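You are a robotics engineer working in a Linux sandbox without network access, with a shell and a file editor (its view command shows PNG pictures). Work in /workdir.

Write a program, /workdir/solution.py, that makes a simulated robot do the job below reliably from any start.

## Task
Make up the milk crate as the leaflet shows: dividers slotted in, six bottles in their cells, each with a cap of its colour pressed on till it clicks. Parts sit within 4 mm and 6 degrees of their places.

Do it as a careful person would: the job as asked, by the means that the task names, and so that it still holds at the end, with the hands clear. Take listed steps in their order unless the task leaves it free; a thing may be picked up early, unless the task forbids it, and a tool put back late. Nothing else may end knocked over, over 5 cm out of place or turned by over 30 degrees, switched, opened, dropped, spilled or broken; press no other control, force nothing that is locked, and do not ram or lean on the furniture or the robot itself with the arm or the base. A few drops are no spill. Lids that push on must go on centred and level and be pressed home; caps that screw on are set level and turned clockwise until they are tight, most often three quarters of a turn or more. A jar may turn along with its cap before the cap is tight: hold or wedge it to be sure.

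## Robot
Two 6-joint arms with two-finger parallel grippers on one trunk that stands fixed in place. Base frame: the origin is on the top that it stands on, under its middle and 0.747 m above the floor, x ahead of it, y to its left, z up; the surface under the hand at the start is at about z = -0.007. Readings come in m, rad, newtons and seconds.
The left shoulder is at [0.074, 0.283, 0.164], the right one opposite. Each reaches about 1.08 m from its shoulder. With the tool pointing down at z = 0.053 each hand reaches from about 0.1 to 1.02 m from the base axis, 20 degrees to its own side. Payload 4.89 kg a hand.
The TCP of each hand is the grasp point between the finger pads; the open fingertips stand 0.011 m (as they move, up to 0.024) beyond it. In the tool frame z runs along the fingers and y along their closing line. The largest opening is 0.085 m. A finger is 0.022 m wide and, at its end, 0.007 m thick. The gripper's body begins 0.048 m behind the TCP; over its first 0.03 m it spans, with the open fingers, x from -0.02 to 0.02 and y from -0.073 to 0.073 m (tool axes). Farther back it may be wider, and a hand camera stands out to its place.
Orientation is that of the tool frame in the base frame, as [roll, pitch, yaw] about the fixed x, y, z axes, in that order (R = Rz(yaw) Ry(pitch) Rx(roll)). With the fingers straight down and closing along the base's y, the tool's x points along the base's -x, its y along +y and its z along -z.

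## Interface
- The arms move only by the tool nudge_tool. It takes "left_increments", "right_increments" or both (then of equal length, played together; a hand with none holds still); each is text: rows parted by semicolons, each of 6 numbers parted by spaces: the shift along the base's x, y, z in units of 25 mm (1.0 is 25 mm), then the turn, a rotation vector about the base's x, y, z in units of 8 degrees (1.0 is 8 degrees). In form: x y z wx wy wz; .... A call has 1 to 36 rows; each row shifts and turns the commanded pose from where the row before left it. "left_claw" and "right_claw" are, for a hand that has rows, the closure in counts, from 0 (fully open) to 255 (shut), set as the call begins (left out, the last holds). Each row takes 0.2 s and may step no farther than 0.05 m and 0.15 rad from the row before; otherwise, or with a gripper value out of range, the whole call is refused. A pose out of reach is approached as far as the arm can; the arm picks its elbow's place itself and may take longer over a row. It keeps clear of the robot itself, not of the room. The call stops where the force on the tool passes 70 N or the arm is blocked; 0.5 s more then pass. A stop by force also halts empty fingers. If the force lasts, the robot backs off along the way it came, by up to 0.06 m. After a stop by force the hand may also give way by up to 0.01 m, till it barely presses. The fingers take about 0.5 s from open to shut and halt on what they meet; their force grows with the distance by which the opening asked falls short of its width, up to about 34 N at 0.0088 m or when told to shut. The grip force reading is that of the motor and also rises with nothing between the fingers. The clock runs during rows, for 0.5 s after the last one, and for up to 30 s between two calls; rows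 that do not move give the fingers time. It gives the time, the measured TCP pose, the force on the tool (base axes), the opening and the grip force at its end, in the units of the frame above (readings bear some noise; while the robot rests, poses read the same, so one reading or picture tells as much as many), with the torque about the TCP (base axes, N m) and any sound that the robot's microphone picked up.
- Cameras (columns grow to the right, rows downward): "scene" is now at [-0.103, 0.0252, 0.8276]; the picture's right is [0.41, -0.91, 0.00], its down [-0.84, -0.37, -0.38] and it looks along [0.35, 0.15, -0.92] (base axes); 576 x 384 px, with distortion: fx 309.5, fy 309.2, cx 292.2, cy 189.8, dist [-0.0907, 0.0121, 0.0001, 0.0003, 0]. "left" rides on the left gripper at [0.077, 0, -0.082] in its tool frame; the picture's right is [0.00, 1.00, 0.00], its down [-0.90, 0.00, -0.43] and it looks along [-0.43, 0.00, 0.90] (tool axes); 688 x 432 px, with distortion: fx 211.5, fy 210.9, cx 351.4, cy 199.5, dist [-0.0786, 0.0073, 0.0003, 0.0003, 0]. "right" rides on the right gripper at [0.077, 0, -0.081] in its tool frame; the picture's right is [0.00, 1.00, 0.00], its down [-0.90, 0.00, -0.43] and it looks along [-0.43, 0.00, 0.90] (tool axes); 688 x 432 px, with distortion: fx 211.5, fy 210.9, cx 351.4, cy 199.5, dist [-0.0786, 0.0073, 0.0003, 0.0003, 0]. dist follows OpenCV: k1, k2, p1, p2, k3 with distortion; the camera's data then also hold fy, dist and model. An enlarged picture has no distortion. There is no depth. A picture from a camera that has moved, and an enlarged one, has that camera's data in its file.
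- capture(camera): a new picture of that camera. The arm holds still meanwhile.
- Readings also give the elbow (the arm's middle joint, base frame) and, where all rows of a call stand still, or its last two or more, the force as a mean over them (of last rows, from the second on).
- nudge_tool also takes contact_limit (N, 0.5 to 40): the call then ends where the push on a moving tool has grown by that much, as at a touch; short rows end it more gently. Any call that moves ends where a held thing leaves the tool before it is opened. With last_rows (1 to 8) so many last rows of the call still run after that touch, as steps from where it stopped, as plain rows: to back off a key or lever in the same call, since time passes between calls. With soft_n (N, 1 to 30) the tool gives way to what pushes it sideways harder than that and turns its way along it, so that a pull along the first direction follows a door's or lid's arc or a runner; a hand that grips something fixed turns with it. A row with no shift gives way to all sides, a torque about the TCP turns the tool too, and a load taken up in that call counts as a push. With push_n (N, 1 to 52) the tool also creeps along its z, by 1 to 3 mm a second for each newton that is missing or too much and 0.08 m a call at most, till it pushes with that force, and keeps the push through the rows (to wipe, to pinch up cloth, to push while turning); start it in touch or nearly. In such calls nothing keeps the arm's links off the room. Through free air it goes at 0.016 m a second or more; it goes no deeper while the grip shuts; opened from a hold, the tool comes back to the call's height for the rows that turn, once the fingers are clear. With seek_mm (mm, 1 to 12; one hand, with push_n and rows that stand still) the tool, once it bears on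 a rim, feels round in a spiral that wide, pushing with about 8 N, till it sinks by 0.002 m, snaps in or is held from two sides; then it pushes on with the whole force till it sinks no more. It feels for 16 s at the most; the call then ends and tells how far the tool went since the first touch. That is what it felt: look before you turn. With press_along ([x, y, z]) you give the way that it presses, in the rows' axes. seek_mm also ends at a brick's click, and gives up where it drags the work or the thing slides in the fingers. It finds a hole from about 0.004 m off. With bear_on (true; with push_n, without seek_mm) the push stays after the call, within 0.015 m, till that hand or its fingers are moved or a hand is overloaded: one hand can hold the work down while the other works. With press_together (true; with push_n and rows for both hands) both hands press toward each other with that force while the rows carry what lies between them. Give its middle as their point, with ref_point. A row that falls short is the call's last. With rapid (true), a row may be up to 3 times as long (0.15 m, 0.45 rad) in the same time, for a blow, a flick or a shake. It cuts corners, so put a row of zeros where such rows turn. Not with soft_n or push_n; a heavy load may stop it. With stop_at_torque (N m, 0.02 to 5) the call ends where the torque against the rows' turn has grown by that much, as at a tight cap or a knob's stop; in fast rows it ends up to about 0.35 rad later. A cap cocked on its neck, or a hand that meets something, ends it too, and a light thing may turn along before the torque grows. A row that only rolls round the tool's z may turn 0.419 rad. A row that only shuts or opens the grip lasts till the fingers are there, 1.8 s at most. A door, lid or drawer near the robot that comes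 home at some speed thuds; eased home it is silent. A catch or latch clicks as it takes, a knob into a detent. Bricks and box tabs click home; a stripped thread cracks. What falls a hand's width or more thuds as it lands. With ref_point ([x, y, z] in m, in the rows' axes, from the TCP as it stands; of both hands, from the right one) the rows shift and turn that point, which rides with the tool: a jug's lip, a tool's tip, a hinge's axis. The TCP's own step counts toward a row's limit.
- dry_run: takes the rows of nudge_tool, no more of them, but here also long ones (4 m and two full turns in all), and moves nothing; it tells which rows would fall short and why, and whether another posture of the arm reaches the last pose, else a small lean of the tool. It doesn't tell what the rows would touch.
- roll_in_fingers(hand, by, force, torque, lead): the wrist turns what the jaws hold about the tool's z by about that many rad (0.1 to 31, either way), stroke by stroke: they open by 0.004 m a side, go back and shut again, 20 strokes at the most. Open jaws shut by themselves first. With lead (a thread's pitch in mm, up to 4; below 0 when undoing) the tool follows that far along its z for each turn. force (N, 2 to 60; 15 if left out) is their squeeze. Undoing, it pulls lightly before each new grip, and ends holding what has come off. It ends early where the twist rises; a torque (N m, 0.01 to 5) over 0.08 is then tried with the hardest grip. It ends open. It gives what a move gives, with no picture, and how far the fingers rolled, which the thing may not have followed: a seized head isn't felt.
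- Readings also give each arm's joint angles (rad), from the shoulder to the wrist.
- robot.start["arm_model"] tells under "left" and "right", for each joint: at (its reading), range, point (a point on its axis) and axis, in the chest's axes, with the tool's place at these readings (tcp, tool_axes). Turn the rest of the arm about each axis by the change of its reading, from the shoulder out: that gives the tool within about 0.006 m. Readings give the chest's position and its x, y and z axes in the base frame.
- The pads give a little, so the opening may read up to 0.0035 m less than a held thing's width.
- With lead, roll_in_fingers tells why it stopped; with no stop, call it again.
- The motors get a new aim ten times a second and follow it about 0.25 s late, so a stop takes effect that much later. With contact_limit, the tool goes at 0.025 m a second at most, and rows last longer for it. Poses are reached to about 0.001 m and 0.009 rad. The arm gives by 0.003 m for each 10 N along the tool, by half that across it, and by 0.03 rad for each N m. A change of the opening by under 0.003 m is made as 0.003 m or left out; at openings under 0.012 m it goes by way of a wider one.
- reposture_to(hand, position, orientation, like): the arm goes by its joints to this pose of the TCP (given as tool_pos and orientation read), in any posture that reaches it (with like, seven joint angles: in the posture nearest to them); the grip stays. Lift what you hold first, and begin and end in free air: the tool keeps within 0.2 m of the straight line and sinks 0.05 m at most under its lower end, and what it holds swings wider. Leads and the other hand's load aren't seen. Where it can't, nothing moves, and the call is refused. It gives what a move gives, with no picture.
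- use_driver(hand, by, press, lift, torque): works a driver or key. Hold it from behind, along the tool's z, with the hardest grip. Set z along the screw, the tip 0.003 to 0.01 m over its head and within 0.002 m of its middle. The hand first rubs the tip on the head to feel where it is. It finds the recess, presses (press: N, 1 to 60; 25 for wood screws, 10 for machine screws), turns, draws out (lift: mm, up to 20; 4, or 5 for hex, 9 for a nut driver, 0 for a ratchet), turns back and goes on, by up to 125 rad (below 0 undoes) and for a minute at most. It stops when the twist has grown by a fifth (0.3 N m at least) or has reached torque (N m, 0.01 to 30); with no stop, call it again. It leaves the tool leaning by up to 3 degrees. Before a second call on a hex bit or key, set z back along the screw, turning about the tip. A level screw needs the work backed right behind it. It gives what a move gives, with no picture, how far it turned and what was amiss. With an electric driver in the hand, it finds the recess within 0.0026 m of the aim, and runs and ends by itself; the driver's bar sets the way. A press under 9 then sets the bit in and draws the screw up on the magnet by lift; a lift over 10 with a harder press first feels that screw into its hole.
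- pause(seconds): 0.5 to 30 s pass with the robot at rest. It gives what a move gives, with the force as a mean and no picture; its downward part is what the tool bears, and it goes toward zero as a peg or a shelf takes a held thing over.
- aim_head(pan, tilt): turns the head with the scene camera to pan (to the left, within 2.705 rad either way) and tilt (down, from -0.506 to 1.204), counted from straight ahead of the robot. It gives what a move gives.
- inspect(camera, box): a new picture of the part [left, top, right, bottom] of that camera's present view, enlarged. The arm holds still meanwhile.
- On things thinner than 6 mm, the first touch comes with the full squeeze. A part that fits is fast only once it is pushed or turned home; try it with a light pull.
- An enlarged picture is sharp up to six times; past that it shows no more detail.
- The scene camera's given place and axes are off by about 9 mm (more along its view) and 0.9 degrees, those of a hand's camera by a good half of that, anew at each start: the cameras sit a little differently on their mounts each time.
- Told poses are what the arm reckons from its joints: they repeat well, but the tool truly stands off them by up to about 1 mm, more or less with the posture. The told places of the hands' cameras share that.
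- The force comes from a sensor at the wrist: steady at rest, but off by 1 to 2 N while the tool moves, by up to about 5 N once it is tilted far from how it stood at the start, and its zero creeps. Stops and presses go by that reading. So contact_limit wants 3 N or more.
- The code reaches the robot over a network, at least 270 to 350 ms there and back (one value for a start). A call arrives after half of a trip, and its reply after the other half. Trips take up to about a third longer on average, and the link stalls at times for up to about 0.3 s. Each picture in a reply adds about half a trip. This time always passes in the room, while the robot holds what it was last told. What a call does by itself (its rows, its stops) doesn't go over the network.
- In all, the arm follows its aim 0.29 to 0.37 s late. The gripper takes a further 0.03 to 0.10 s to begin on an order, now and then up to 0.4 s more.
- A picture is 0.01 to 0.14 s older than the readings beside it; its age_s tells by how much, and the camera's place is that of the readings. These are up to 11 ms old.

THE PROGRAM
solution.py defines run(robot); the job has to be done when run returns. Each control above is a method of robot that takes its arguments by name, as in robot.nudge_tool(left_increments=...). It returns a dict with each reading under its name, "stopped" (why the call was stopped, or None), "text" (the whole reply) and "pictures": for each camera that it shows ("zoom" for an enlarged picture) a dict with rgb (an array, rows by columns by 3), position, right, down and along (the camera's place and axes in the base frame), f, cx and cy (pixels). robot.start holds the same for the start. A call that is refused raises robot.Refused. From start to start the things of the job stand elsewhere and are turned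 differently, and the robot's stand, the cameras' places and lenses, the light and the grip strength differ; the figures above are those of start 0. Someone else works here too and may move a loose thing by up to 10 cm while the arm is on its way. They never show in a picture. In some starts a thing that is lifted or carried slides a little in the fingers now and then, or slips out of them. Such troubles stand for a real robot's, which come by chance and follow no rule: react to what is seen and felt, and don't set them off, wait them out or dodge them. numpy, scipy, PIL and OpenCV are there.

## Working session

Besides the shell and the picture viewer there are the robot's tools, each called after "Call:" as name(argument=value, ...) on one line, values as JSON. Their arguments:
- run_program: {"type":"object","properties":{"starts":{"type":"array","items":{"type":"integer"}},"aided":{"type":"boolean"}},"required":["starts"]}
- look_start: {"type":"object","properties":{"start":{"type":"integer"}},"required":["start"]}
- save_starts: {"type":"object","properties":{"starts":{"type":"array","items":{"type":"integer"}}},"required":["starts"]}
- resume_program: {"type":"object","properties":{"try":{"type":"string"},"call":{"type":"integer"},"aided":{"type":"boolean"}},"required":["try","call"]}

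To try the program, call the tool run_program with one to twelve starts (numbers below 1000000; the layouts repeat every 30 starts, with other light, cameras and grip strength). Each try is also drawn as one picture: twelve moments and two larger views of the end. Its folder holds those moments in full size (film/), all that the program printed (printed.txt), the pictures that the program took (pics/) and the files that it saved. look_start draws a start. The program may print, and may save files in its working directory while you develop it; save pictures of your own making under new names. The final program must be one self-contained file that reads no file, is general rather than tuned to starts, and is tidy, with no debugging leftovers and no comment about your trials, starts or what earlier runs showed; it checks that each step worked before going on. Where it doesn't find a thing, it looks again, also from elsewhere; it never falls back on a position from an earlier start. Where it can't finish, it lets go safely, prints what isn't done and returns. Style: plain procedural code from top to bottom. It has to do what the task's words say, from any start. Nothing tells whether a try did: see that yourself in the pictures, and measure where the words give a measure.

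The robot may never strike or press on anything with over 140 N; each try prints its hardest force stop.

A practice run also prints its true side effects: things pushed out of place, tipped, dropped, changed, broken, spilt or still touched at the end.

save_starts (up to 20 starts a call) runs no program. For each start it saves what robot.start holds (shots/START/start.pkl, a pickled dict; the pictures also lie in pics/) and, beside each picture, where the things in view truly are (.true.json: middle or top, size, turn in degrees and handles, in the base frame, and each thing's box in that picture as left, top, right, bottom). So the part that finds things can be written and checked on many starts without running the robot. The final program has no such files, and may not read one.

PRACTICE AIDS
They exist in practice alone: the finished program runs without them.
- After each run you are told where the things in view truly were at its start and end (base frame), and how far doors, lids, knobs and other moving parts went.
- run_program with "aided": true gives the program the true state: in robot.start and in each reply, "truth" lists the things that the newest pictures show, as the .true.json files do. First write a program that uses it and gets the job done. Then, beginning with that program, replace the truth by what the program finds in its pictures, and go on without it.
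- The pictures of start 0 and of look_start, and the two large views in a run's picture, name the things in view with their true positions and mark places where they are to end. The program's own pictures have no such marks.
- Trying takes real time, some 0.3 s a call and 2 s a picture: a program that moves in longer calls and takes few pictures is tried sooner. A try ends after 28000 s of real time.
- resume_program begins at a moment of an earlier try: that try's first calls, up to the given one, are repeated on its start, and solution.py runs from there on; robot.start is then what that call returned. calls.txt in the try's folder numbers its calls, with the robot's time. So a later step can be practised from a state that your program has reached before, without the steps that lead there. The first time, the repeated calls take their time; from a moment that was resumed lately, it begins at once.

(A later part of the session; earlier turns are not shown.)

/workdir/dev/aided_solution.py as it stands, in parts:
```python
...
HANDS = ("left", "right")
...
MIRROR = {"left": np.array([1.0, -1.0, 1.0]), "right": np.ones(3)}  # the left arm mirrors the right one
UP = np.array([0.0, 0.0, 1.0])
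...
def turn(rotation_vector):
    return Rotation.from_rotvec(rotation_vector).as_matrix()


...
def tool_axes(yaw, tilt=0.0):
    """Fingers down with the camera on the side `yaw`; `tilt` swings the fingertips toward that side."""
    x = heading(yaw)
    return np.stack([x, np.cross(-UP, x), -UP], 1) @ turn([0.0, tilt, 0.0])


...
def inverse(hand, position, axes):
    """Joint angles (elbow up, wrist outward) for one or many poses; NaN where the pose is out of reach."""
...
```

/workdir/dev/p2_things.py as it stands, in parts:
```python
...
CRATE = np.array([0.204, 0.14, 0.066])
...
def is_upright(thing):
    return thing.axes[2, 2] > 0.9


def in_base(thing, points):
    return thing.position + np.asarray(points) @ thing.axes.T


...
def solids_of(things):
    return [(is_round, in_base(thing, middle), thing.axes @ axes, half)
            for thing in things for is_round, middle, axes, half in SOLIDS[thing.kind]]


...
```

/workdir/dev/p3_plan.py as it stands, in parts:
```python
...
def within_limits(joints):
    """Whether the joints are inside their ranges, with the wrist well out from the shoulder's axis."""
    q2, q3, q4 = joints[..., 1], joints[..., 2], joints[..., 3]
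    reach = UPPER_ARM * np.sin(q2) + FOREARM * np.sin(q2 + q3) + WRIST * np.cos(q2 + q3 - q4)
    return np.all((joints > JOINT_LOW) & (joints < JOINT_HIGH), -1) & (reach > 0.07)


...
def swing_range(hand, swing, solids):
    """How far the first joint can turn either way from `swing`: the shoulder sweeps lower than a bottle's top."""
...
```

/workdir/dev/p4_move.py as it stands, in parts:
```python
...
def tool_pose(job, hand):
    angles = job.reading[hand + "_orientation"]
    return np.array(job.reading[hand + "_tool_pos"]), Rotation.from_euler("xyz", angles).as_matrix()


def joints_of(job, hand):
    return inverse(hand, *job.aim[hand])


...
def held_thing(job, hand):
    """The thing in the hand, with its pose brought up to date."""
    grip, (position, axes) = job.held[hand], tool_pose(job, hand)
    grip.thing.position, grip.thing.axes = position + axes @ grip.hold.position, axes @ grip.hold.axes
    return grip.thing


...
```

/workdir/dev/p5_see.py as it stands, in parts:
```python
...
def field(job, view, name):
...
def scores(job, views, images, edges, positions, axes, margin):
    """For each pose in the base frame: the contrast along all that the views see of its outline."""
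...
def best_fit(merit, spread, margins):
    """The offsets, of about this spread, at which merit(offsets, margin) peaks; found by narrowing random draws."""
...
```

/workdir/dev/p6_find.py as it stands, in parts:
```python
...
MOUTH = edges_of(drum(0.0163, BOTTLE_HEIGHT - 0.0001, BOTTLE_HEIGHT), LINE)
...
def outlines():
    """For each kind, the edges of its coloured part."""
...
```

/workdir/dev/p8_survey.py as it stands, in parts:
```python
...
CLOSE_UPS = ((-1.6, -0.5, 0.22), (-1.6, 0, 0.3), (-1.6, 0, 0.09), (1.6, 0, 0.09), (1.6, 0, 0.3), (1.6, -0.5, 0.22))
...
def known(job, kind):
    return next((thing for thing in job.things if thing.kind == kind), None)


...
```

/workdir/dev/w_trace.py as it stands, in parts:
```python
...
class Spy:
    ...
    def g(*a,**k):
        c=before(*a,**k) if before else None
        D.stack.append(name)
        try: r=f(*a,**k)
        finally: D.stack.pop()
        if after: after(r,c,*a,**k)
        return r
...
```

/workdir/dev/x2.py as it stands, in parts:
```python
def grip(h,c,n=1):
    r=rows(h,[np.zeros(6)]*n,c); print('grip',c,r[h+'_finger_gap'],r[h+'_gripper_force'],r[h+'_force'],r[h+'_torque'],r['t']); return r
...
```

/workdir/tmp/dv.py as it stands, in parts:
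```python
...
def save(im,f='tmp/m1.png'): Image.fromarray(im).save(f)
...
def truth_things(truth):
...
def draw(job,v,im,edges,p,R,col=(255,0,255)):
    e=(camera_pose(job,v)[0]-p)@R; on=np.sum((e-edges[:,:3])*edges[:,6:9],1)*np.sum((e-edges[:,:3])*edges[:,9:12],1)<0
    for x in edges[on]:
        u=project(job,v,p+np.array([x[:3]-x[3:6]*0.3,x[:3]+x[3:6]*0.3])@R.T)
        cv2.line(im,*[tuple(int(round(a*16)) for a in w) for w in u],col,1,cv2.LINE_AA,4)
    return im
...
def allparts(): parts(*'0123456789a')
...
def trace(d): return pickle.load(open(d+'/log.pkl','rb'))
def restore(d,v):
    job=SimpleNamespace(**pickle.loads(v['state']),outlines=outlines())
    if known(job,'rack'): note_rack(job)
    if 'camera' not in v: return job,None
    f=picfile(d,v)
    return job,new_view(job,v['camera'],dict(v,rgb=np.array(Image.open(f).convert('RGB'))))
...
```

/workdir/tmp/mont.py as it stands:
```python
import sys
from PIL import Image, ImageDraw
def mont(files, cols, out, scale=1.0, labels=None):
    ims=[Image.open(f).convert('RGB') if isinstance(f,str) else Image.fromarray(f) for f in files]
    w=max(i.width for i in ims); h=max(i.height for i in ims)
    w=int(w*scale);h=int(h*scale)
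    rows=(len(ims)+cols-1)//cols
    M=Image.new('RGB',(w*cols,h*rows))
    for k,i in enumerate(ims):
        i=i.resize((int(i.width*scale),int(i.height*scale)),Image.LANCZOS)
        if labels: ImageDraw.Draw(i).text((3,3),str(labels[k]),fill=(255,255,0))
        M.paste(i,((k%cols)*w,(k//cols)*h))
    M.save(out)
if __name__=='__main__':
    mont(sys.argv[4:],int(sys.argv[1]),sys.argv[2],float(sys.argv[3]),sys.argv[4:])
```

View /workdir/tmp/m1.png

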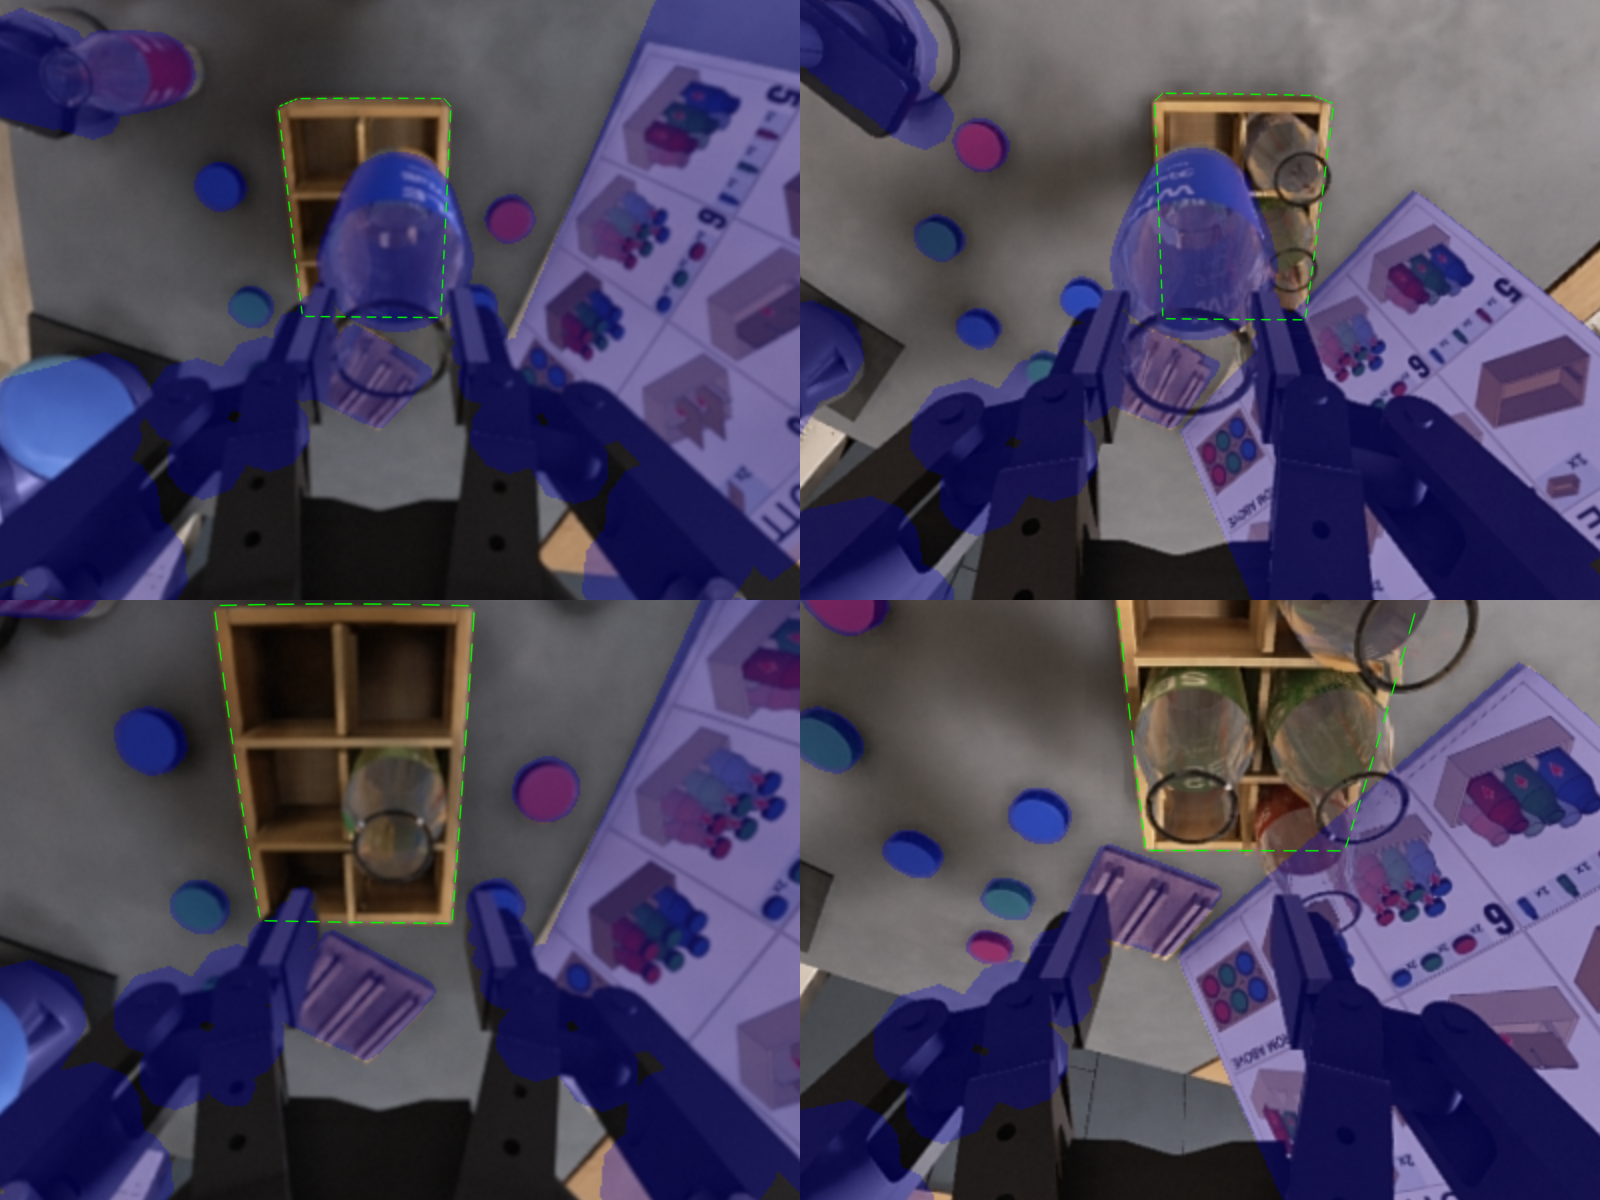

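```bash
cd /workdir && f(){ grep -v '^$' runs/027_start$1/printed.txt | awk -v a=$2 -v b=$3 '$1>=a && $1<=b' | sed 's/  */ /g' | cut -c1-$4; }; echo 184; f 184 200 600 130 | head -60; echo 186; f 186 780 1000 150 | head -50; echo 180; f 180 265 290 130; echo 181; f 181 470 565 130
```

```text
184
 209.7 #92 touch squar 11.7
 223.5 #97 touch lower 0.0
 230.4 #101 --- short divider right tilt 0.0 [ 0.32 -0.155 0.002] -> [-0.032 0. 0.008] cpu 49
 233.4 #103 measure close_in rack 0.35 by 0.4 ?
 235.8 #105 measure close_in rack 0.39 by 0.1 ?
 250.0 #112 measure put crate 0.59 by 0.4 err 1.1 0.2 -1.1 yaw 0.2
 259.9 #116 touch squar 12.5
 273.9 #121 touch lower -0.2
 280.8 #125 --- green bottle right tilt -0.3 [ 0.23 0.439 -0.006] -> [0. 0.032 0.008] cpu 51
 284.4 #127 measure close_in green bottle 0.77 by 1.4 err -0.5 -0.6 -1.0
 286.3 #129 measure close_in green bottle 0.80 by 0.1 err -0.4 -0.5 -1.0
 301.8 #136 hold bottle 0.68 by [ 3.5 0. -1.6] -0.0 err 3.8 -0.4 -4.1 tilt 2
 301.8 #136 measure put crate 0.53 by 1.0 err -0.1 0.2 -1.1 yaw 0.3
 310.7 #140 touch lower 75.5
 315.1 #142 touch lower 75.4
 319.4 #144 touch lower 75.3
 323.9 #146 touch lower 75.5
 328.5 #148 touch lower 75.3
 332.8 #150 touch lower 75.4
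 337.6 #152 touch lower 75.4
 342.0 #154 touch lower 75.4
 343.7 #155 !FAILED lower [0.0853, 0.0349]
 346.8 #158 hold bottle 0.67 by [ 0.9 -0. 0.1] 0.0 err 4.4 -0.1 -4.1 tilt 2
 346.8 #158 measure put crate 0.53 by 0.2 err 0.0 0.1 -1.1 yaw 0.3
 355.9 #162 touch lower 75.0
 360.4 #164 touch lower 74.9
 364.9 #166 touch lower 74.9
 369.5 #168 touch lower 75.1
 373.9 #170 touch lower 75.1
 378.4 #172 touch lower 75.2
 383.1 #174 touch lower 75.1
 387.1 #176 touch lower 75.3
 388.8 #177 !FAILED lower [0.0853, 0.0349]
 391.9 #180 hold bottle 0.67 by [ 0.2 0. -0.4] 0.0 err 4.3 -0.1 -4.3 tilt 2
 391.9 #180 measure put crate 0.54 by 0.1 err 0.1 0.1 -1.1 yaw 0.4
 400.9 #184 touch lower 75.5
 405.4 #186 touch lower 75.1
 409.7 #188 touch lower 75.6
 414.3 #190 touch lower 75.5
 418.8 #192 touch lower 75.3
 423.2 #194 touch lower 75.5
 427.6 #196 touch lower 75.3
 431.7 #198 touch lower 75.4
 433.4 #199 !FAILED lower [0.0853, 0.0349]
 436.6 #202 hold bottle 0.65 by [0.5 0. 0.1] 0.0 err 5.4 -0.2 -4.9 tilt 2
 436.6 #202 measure put crate 0.54 by 0.1 err 0.2 0.3 -1.2 yaw 0.4
 445.5 #206 touch lower 75.1
 449.7 #208 touch lower 75.1
 453.8 #210 touch lower 75.2
 458.2 #212 touch lower 75.2
 462.6 #214 touch lower 75.0
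 467.0 #216 touch lower 75.0
 471.6 #218 touch lower 75.1
 476.1 #220 touch lower 75.3
 477.8 #221 !FAILED lower [0.0853, 0.0349]
 480.9 #224 hold bottle 0.67 by [-0.4 0. -0.3] -0.0 err 4.7 0.1 -4.7 tilt 2
 480.9 #224 measure put crate 0.55 by 0.2 err 0.1 0.4 -1.2 yaw 0.4
 489.9 #228 touch lower 75.7
 494.6 #230 touch lower 75.6
 499.0 #232 touch lower 75.6
186
 781.8 #381 touch press 2.6
 784.8 #382 push 35 snap top 154.6
 784.8 #383 !STOP stopped in row 3 (right hand): the held thing left the tool; the commanded pose is now the measured one
 787.5 #384 --- red cap right tilt -0.75 [ 0.176 -0.459 -0.009] -> [ 0.064 -0.032 0.144] cpu 71
 792.3 #386 measure close_in red cap 0.50 by 3.4 err 0.1 -0.2 -1.6
 794.8 #388 measure close_in red cap 0.67 by 1.5 err 1.0 -1.0 -2.4
 809.0 #395 hold cap 0.69 by [-2. 0. 3.8] 0.6 err 0.9 -0.0 0.1
 809.0 #395 !measure put red bottle 0.20 by 0.0 err -2.4 -0.4 0.8
 809.0 #395 !SEARCH []
 819.0 #403 stock 5 True [] []
 821.1 #405 hold cap 0.70 by [ 0.4 0. -0.9] 0.0 err 0.8 -0.2 -0.0 tilt 1
 821.1 #405 !measure put red bottle 0.00 by 0.0 err -2.4 -0.4 0.8
 821.1 #405 !SEARCH []
 831.8 #413 stock 5 True [] []
 833.9 #415 hold cap 0.68 by [-0.4 -0. 0. ] -0.2 err 0.5 0.1 -0.2 tilt 1
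 833.9 #415 !measure put red bottle 0.00 by 0.0 err -2.4 -0.4 0.8
 833.9 #415 !SEARCH []
 844.5 #423 stock 5 True [] []
 846.6 #425 hold cap 0.69 by [ 0.1 0. -0. ] 0.0 err 0.5 0.1 -0.1 tilt 1
 846.6 #425 !measure put red bottle 0.00 by 0.0 err -2.4 -0.4 0.8
 846.6 #425 !SEARCH []
 857.3 #433 stock 5 True [] []
 859.4 #435 hold cap 0.68 by [0.3 0. 0.3] -0.0 err 0.7 -0.0 0.1 tilt 1
 859.4 #435 !measure put red bottle 0.00 by 0.0 err -2.4 -0.4 0.8
 859.4 #435 !SEARCH []
 870.0 #443 stock 5 True [] []
 870.0 #443 !FAILED put [0.0848, 0.0439]
 874.1 #445 hold cap 0.70 by [ 2.3 -0. -3.4] -0.2 err 3.1 -0.2 -3.5 tilt 1
 876.0 #447 !REACH
 878.2 #448 !REACH
 879.5 #448 touch lower 69.0
 883.1 #450 touch lower 70.2
 886.4 #452 touch lower 73.4
 890.7 #454 touch lower 72.9
 895.0 #456 touch lower 73.0
 899.0 #458 touch lower 73.9
 904.2 #460 touch lower 71.0
 907.6 #462 touch lower 74.3
 909.2 #463 !FAILED lower [0.0848, 0.0439]
 912.4 #466 hold cap 0.36 by [ -3.6 0. -10.9] -3.5 err 2.3 0.5 -16.2 tilt 35
 914.2 #468 !REACH
 916.5 #469 !REACH
 917.7 #469 touch lower 84.8
 920.9 #471 touch lower 86.1
 924.2 #473 touch lower 89.2
 928.7 #475 touch lower 88.4
 932.6 #477 touch lower 89.4
 936.7 #479 touch lower 90.2
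 941.9 #481 touch lower 87.6
 945.4 #483 touch lower 90.4
180
 268.0 #124 touch lower -0.4
 274.5 #128 --- green bottle left tilt 0.6 [ 0.171 0.495 -0.002] -> [0. 0.032 0.008] cpu 49
 278.5 #130 measure close_in green bottle 0.85 by 6.2 err 0.5 -1.0 -0.9
 278.5 #130 !FAILED take [0.0585, 0.006]
 278.5 #130 --- green bottle left tilt 0.6 [ 0.167 0.49 -0.002] -> [0. 0.032 0.008] cpu 50
 282.3 #132 measure close_in green bottle 0.75 by 0.5 err 0.3 -0.8 -1.0
 284.3 #134 measure close_in green bottle 0.75 by 0.2 err 0.5 -0.9 -0.9
181
 471.6 #231 measure close_in red bottle 0.46 by 3.6 err 0.1 -1.1 -1.0
 473.3 #233 measure close_in red bottle 0.44 by 0.4 err 0.4 -0.9 -1.0
 487.9 #240 hold bottle 0.55 by [-0.1 0. -0.1] 0.0 err 0.9 0.4 -1.1 tilt 1
 487.9 #240 measure put crate 0.34 by 1.7 err 0.2 -2.7 -1.0 yaw 0.2
 499.4 #245 touch lower 54.5
 499.4 #245 !FAILED lower [0.0348, 0.048]
 502.5 #248 hold bottle 0.55 by [0. 0. 0.5] -0.0 err 0.5 -0.3 -0.9 tilt 1
 502.5 #248 measure put crate 0.34 by 0.2 err 0.3 -2.8 -1.0 yaw -0.1
 516.4 #253 touch lower 0.1
 520.9 #257 measure transfer red bottle 0.43 by 0.9 err -0.1 -0.2 -1.0
 520.9 #257 --- green bottle left tilt -1.25 [0.145 0.204 0.027] -> [ 0.24 0.2 -0.001] ASIDE cpu 61
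 524.3 #259 measure close_in green bottle 0.32 by 1.9 err 0.1 1.3 -1.0 tilt 90
 526.7 #261 measure close_in green bottle 0.42 by 0.3 err -0.1 0.6 -1.1 tilt 90
 555.9 #273 touch lower 0.7
 560.6 #277 !measure transfer green bottle 0.15 by 0.0 err -0.8 -0.9 -0.8
 560.6 #277 --- green bottle left tilt 0 [ 0.24 0.2 -0.001] -> [ 0. -0.032 0.008] cpu 62
```

```bash
cd /workdir && cat >> tmp/dv.py <<'E'
def at(run,s,n):
    d='/workdir/runs/%03d_start%d'%(run,s); v=[v for v in trace(d) if 'camera' in v and v['n']==n][0]
    job,view=restore(d,v); return job,view,v
def big(view,k=2):
    v=SimpleNamespace(**vars(view)); v.focal=view.focal*k; v.middle=view.middle*k+(k-1)/2; return v,cv2.resize(view.rgb,None,fx=k,fy=k,interpolation=cv2.INTER_CUBIC)
def grid(ims,cols):
    ims=list(ims)+[0*ims[0]]*(-len(ims)%cols); save(np.vstack([np.hstack(ims[i:i+cols]) for i in range(0,len(ims),cols)]))
E
cat > tmp/a3.py <<'E'
import sys; sys.path.insert(0,'tmp')
import dv; dv.allparts(); from dv import *
ims=[]
for s,n in ((184,136),(186,395),(186,405),(186,445),(181,277),(181,386)):
    job,view,v=at(27,s,n); V,im=big(view)
    im[np.isnan(cv2.resize(view.hidden,None,fx=2,fy=2))]+=np.uint8([0,0,30])
    for t in job.things+[g.thing for g in job.held.values() if g]:
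        if t.kind=='bottle': draw(job,V,im,MOUTH[::2],t.position,t.axes,(0,255,0))
    ims.append(im[250:750,450:950])
grid(ims,3)
E
python tmp/a3.py
```

```text
(no output)
```

View /workdir/tmp/m1.png

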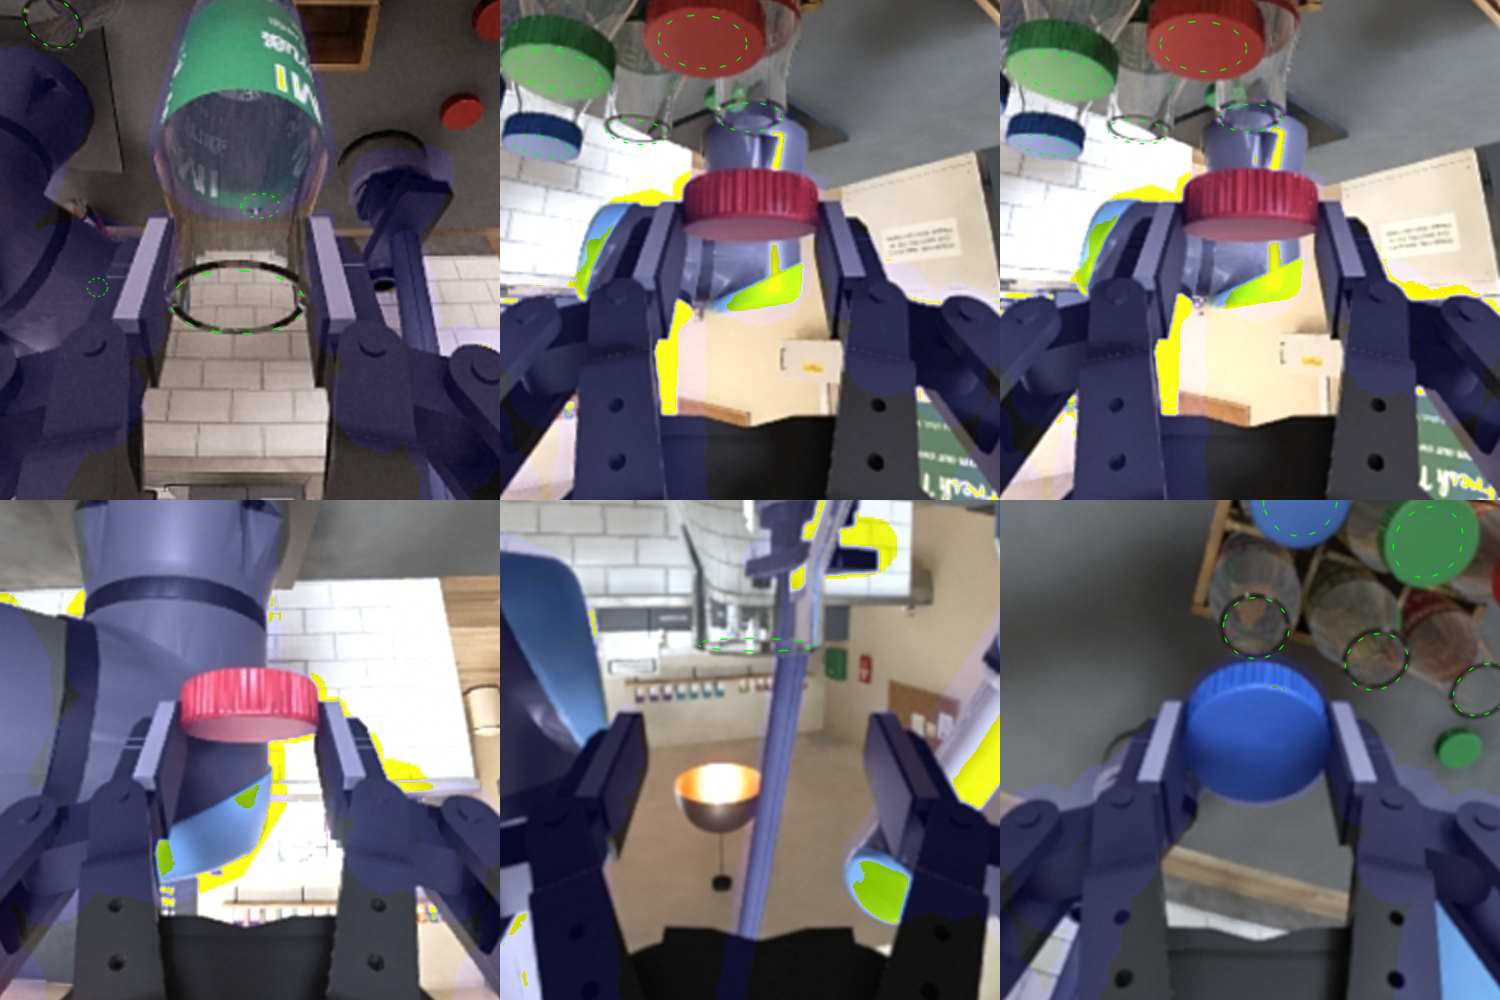

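```bash
cd /workdir && cat > tmp/a4.py <<'E'
import sys; sys.path.insert(0,'tmp')
import dv; dv.allparts(); from dv import *
d='runs/027_start182'; L=trace(d)
v=[v for v in L if v['n']>16][0]; job,view=restore(d,v)
for t in job.things: print(t.kind,t.colour,t.position,is_upright(t))
crate=known(job,'crate'); top=in_base(crate,CRATE[2]*UP)
for hand in HANDS:
    print(hand,joints_of(job,hand),swing_range(hand,joints_of(job,hand)[0],solids_of(job.things)))
    swing = inverse(hand, top, tool_axes(np.pi))[0]
    for spin, tilt, distance in CLOSE_UPS:
        axes = tool_axes(np.pi + MIRROR[hand][1] * (swing + spin), tilt)
        q=inverse(hand,top-distance*axes[:,2],axes); print(q,within_limits(q))
E
python tmp/a4.py
```

```text
leaflet paper [ 0.5182 -0.101  -0.005 ] True
crate wood [ 0.2569 -0.1438 -0.005 ] True
rack wood [ 0.4872 -0.3069 -0.005 ] True
long divider wood [ 0.5321 -0.3096  0.003 ] True
short divider wood [ 0.4872 -0.3069  0.003 ] True
short divider wood [ 0.4423 -0.3042  0.003 ] True
bottle blue [ 0.1019 -0.1783 -0.005 ] True
cap blue [ 0.1464 -0.3196 -0.005 ] True
bottle blue [-0.0586  0.248  -0.005 ] True
cap blue [ 0.2238 -0.3948 -0.005 ] True
cap green [ 0.395  -0.4658 -0.005 ] True
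bottle green [ 0.0544  0.1007 -0.005 ] True
cap green [ 0.4061 -0.1045 -0.005 ] True
bottle green [ 0.2119  0.2169 -0.005 ] True
bottle red [ 0.2475  0.1074 -0.005 ] True
cap red [ 0.3741 -0.0111 -0.005 ] True
cap red [ 0.3161 -0.3552 -0.005 ] True
bottle red [-0.0876 -0.0472 -0.005 ] True
left [ 0.0051 -0.1988  1.6291  1.1782  1.5703  0.0001] (np.float64(-5.164936691948666), np.float64(0.09506330805133403))
[1.3557 0.4598 1.2613 1.523  2.0329 1.9939] True
[1.0085 0.215  1.2951 1.5101 1.5708 1.6   ] True
[1.0085 0.3141 1.7201 2.0342 1.5708 1.6   ] True
[ 1.0085  0.3141  1.7201  2.0342  1.5708 -1.6   ] True
[ 1.0085  0.215   1.2951  1.5101  1.5708 -1.6   ] True
[ 0.6338  0.238   1.5634  1.5899  1.1142 -2.024 ] True
right [-0.3223 -0.2005  1.6302  1.1802  1.5702 -0.0019] (np.float64(-6.312286971809037), np.float64(-0.2922869718090364))
[ 1.1014 -0.0441  1.8551  1.5179  1.9819  2.2175] True
[ 0.5454 -0.4292  1.8655  1.4363  1.5708  1.6   ] True
[ 0.5454 -0.3372  2.3624  2.0252  1.5708  1.6   ] True
[ 0.5454 -0.3372  2.3624  2.0252  1.5708 -1.6   ] True
[ 0.5454 -0.4292  1.8655  1.4363  1.5708 -1.6   ] True
[-0.1411 -0.4419  2.1354  1.3493  1.2006 -2.3515] True
```

```bash
cd /workdir && cat > tmp/a5.py <<'E'
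import sys; sys.path.insert(0,'tmp')
import dv; dv.allparts(); from dv import *
def fit(job,view,grip,w):
    thing,(position,axes)=held_thing(job,grip.hand),tool_pose(job,grip.hand)
    p0,A0=thing.position,thing.axes; pivot=A0@[0,0,.146]
    def poses(o):
        T=turn(o[...,3:]@axes.T); return p0+o[...,:3]@axes.T+pivot-T@pivot,T@A0
    a=lambda o,m:scores(job,[view],[field(job,view,'dark line')],MOUTH,*poses(o),m)
    b=lambda o,m:scores(job,[view],[field(job,view,thing.colour)],job.outlines['bottle'],*poses(o),m*w[1])
    o,s=best_fit(lambda o,m:a(o,m)+w[0]*b(o,m),[.003,.0007,.003,0,.03*(w[0]>0),0],(.008,.0015))
    p,A=poses(o); return p,A,o,a(o[None],.0015)[0],b(o[None],.0015)[0]
R=[]
for d in sorted(glob.glob('runs/027_start*')):
  last=-99
  for v in trace(d):
    if v['stack']==['transfer']: first=True
    if 'camera' in v and v['stack'][-1]=='put' and first:
        first=False
        job=SimpleNamespace(**pickle.loads(v['state'])); g=job.held[v['camera']]
        if g.thing.kind!='bottle': continue
        job,view=restore(d,v); g=job.held[v['camera']]; P,T=tool_pose(job,g.hand)
        c=min([t for t in truth_things(v['truth']) if t.kind=='bottle'],key=lambda t:np.linalg.norm(t.centre-P))
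        F=np.stack([np.cross(T[:,1],-UP),T[:,1],UP],1)
        out=[]
        for w in ((0,1),(1,1),(1,2)):
            p,A,o,a,b=fit(job,view,g,w); e=(p+.073*A[:,2]-c.centre)@F*1000
            out+=[e[0],e[2],np.degrees(o[4])]
        R.append(out); print(d[-3:],v['n'],g.thing.colour[0],g.hold.tilt,c.tilt,np.round(out,1),'%.2f %.2f'%(a,b))
print(np.mean(R,0),np.std(R,0))
E
python tmp/a5.py
```

```text
180 142 g 0.6 1 [-1.4  0.9  0.  -1.8  1.  -0.4 -1.8  1.  -0.4] 0.68 0.00
180 163 r 0 1 [ 0.1  1.1  0.   0.2  1.2 -0.   0.3  1.1  0. ] 0.60 0.29
180 183 b 0 0 [ 0.7  1.2  0.   0.5  1.1 -0.1  0.4  1.1 -0.2] 0.55 0.07
180 203 g 0 0 [ 1.4  1.2  0.   0.5  0.9 -0.5  0.5  0.9 -0.5] 0.57 0.05
180 224 b 0 0 [ 1.1  2.   0.  -0.2  1.7 -0.8  0.1  1.7 -0.6] 0.67 0.13
180 244 r 0 1 [ 0.8  1.7  0.   0.3  1.6 -0.4  0.5  1.6 -0.2] 0.74 0.32
181 139 b 0 0 [ 1.4  0.4  0.   0.5 -0.1 -0.4  0.4 -0.1 -0.4] 0.61 0.21
181 160 r 0 0 [ 0.1  1.1  0.  -0.4  0.6  0.1 -0.8  0.5 -0.2] 0.57 0.32
181 180 g 0 0 [ 0.5  1.   0.   0.1  0.9 -0.3 -0.1  0.8 -0.4] 0.56 0.15
181 200 b 0 0 [ 0.4  0.7  0.   0.3  0.9 -0.4  0.3  0.9 -0.3] 0.52 0.34
181 220 r -1.0 0 [-1.8 -1.8  0.  -1.  -0.   2.9  2.5  2.  -6.3] 0.01 0.59
181 240 r 0 1 [0.9 1.1 0.  0.8 0.7 0.4 0.9 0.9 0.2] 0.53 0.34
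181 268 g -1.25 1 [-2.6 -1.5  0.  -0.6  1.4 -1.  -0.7  1.3 -0.9] 0.03 0.48
181 288 g 0 0 [ 0.1  1.3  0.  -0.9  1.2 -0.8 -1.   1.  -0.7] 0.51 0.26
183 137 b 0 0 [ 1.1  1.   0.   0.3  0.7 -0.4  0.6  0.8 -0.3] 0.60 0.28
183 157 r 0 0 [ 1.3  0.8  0.   0.4  0.2 -0.2 -0.3  0.1 -0.7] 0.60 0.33
183 177 g 0 0 [ 0.9  0.8  0.   0.2  0.7 -0.6  0.   0.6 -0.6] 0.60 0.25
183 197 b 0 0 [ 0.4  0.4  0.  -0.5  0.2 -0.7 -0.6  0.1 -0.6] 0.61 0.35
183 217 r 0 0 [ 1.3  1.   0.   0.4  0.6 -0.5  0.5  0.8 -0.4] 0.63 0.41
183 237 g 0 0 [ 0.3  0.1  0.  -0.2  0.2 -0.5 -0.1  0.1 -0.3] 0.60 0.27
184 136 g -0.3 2 [ 4.8  2.7  0.   0.   1.3 -1.4  0.1  1.2 -1.3] 0.68 0.44
185 140 g 0 1 [ 0.1  0.7  0.  -1.5  0.2 -0.8 -1.4  0.2 -0.7] 0.47 0.07
185 160 r 0 0 [ 0.1  0.7  0.  -0.4  0.3 -0.1 -0.5  0.3 -0.2] 0.50 0.34
185 180 b 0 0 [-0.4  1.3  0.  -0.6  1.3 -0.2 -1.2  1.1 -0.5] 0.51 0.19
185 200 g 0 0 [ 0.8  0.8  0.   0.2  0.6 -0.4  0.2  0.7 -0.4] 0.47 0.11
185 220 r 0 0 [-0.5  0.4  0.  -0.5  0.1  0.2 -0.5  0.2  0.1] 0.48 0.41
185 240 b 0 0 [-0.2  0.7  0.  -0.4  0.8 -0.3 -0.7  0.6 -0.3] 0.51 0.22
186 136 r 0 0 [ 1.   1.2  0.  -0.6  0.3 -0.7 -0.7  0.2 -0.7] 0.60 0.40
186 156 b 0 0 [ 1.6  0.8  0.   0.1  0.3 -1.  -0.1  0.1 -0.9] 0.59 0.28
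186 177 g 0 0 [ 1.1  1.1  0.  -0.4  0.2 -0.6 -0.2  0.4 -0.6] 0.58 0.21
186 197 r 0 0 [ 0.8  0.1  0.   0.8 -0.1  0.2  0.9 -0.1  0.2] 0.50 0.44
186 217 g 0 0 [ 0.9  1.   0.  -0.1  0.3 -0.3 -0.   0.5 -0.3] 0.50 0.30
186 237 b -1.0 0 [-1.1  0.7  0.  -2.5  0.5  3.1 -3.1  0.5  2. ] 0.03 0.54
186 257 b 0 0 [-0.5  1.1  0.  -1.3  0.8 -0.5 -1.4  0.6 -0.3] 0.56 0.32
189 137 g 0 0 [ 1.8  1.7  0.   0.5  1.2 -0.8  0.5  1.2 -0.8] 0.73 0.08
189 157 b 0 0 [ 0.8  1.6  0.  -0.2  1.2 -0.5 -0.3  1.2 -0.6] 0.66 0.14
189 177 r 0 0 [ 0.8  2.   0.  -0.1  1.5 -0.5 -0.3  1.4 -0.5] 0.70 0.34
189 197 g 0 0 [ 0.5  1.3  0.   0.3  1.4 -0.2  0.1  1.3 -0.3] 0.71 0.20
189 217 b 0 0 [ 0.8  1.9  0.   0.3  1.8 -0.5  0.   1.7 -0.7] 0.64 0.19
189 238 r 0 0 [ 0.5  1.3  0.  -0.3  1.  -0.4 -0.6  0.7 -0.5] 0.67 0.31
190 140 b 0 0 [ 0.4  2.   0.  -0.8  1.7 -0.8 -1.3  1.4 -0.9] 0.64 0.09
190 160 g 0 0 [ 0.6  2.7  0.  -0.7  2.  -0.6 -0.7  2.2 -0.7] 0.66 0.07
190 181 r 0 0 [ 0.   0.5  0.  -1.  -0.1 -0.4 -1.2 -0.4 -0.4] 0.57 0.37
190 201 b 0 0 [ 0.8  1.   0.  -0.5  0.5 -0.7 -0.6  0.5 -0.7] 0.55 0.40
190 221 r 0 0 [ 1.2  0.9  0.  -0.3  0.1 -0.6 -0.4  0.1 -0.7] 0.56 0.45
190 241 g 0 0 [ 0.8  1.5  0.  -0.3  1.  -0.6 -0.4  1.1 -0.7] 0.54 0.35
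191 137 g 0 1 [-0.4  1.6  0.  -1.   1.8 -0.6 -1.3  1.2 -0.5] 0.48 0.23
191 157 b 0 0 [-1.   1.   0.  -0.9  1.4 -0.2 -0.8  1.4 -0.1] 0.46 0.31
192 140 g 0 0 [0.7 1.9 0.  1.2 2.1 0.2 1.1 2.  0.3] 0.60 0.07
192 160 r 0 0 [0.5 1.7 0.  0.3 1.5 0.  0.3 1.5 0.1] 0.65 0.29
192 180 b 0 0 [0.6 1.8 0.  0.8 2.  0.  0.7 1.9 0. ] 0.64 0.10
192 200 r 0 0 [ 0.2  2.4  0.  -0.1  2.1  0.  -0.1  2.2 -0.1] 0.75 0.38
192 221 b 0 0 [ 0.3  1.7  0.  -1.4  1.4 -1.1 -1.6  1.2 -1.1] 0.64 0.24
192 241 g 0 0 [-0.4  1.   0.  -1.2  1.  -0.7 -1.4  0.9 -0.8] 0.63 0.27
195 137 g 0 0 [ 1.4  1.3  0.   0.5  0.8 -0.5  0.4  0.7 -0.5] 0.51 0.18
195 157 b 0 0 [ 0.2  1.   0.   0.1  1.  -0.   0.1  1.  -0.1] 0.52 0.20
195 178 r 0 0 [0.7 1.3 0.  0.5 1.  0.1 0.7 1.1 0.1] 0.57 0.33
195 201 g -0.3 1 [ 0.7  0.9  0.  -0.4  0.8 -0.8 -0.9  0.4 -0.6] 0.50 0.32
195 229 b 0 0 [ 0.4  0.9  0.   0.5  1.  -0.   0.5  0.9  0. ] 0.66 0.27
[ 0.4833  1.0987  0.     -0.2125  0.9118 -0.2923 -0.2424  0.8892 -0.4793] [0.994  0.7582 0.     0.703  0.596  0.7107 0.8583 0.5969 0.8913]
```

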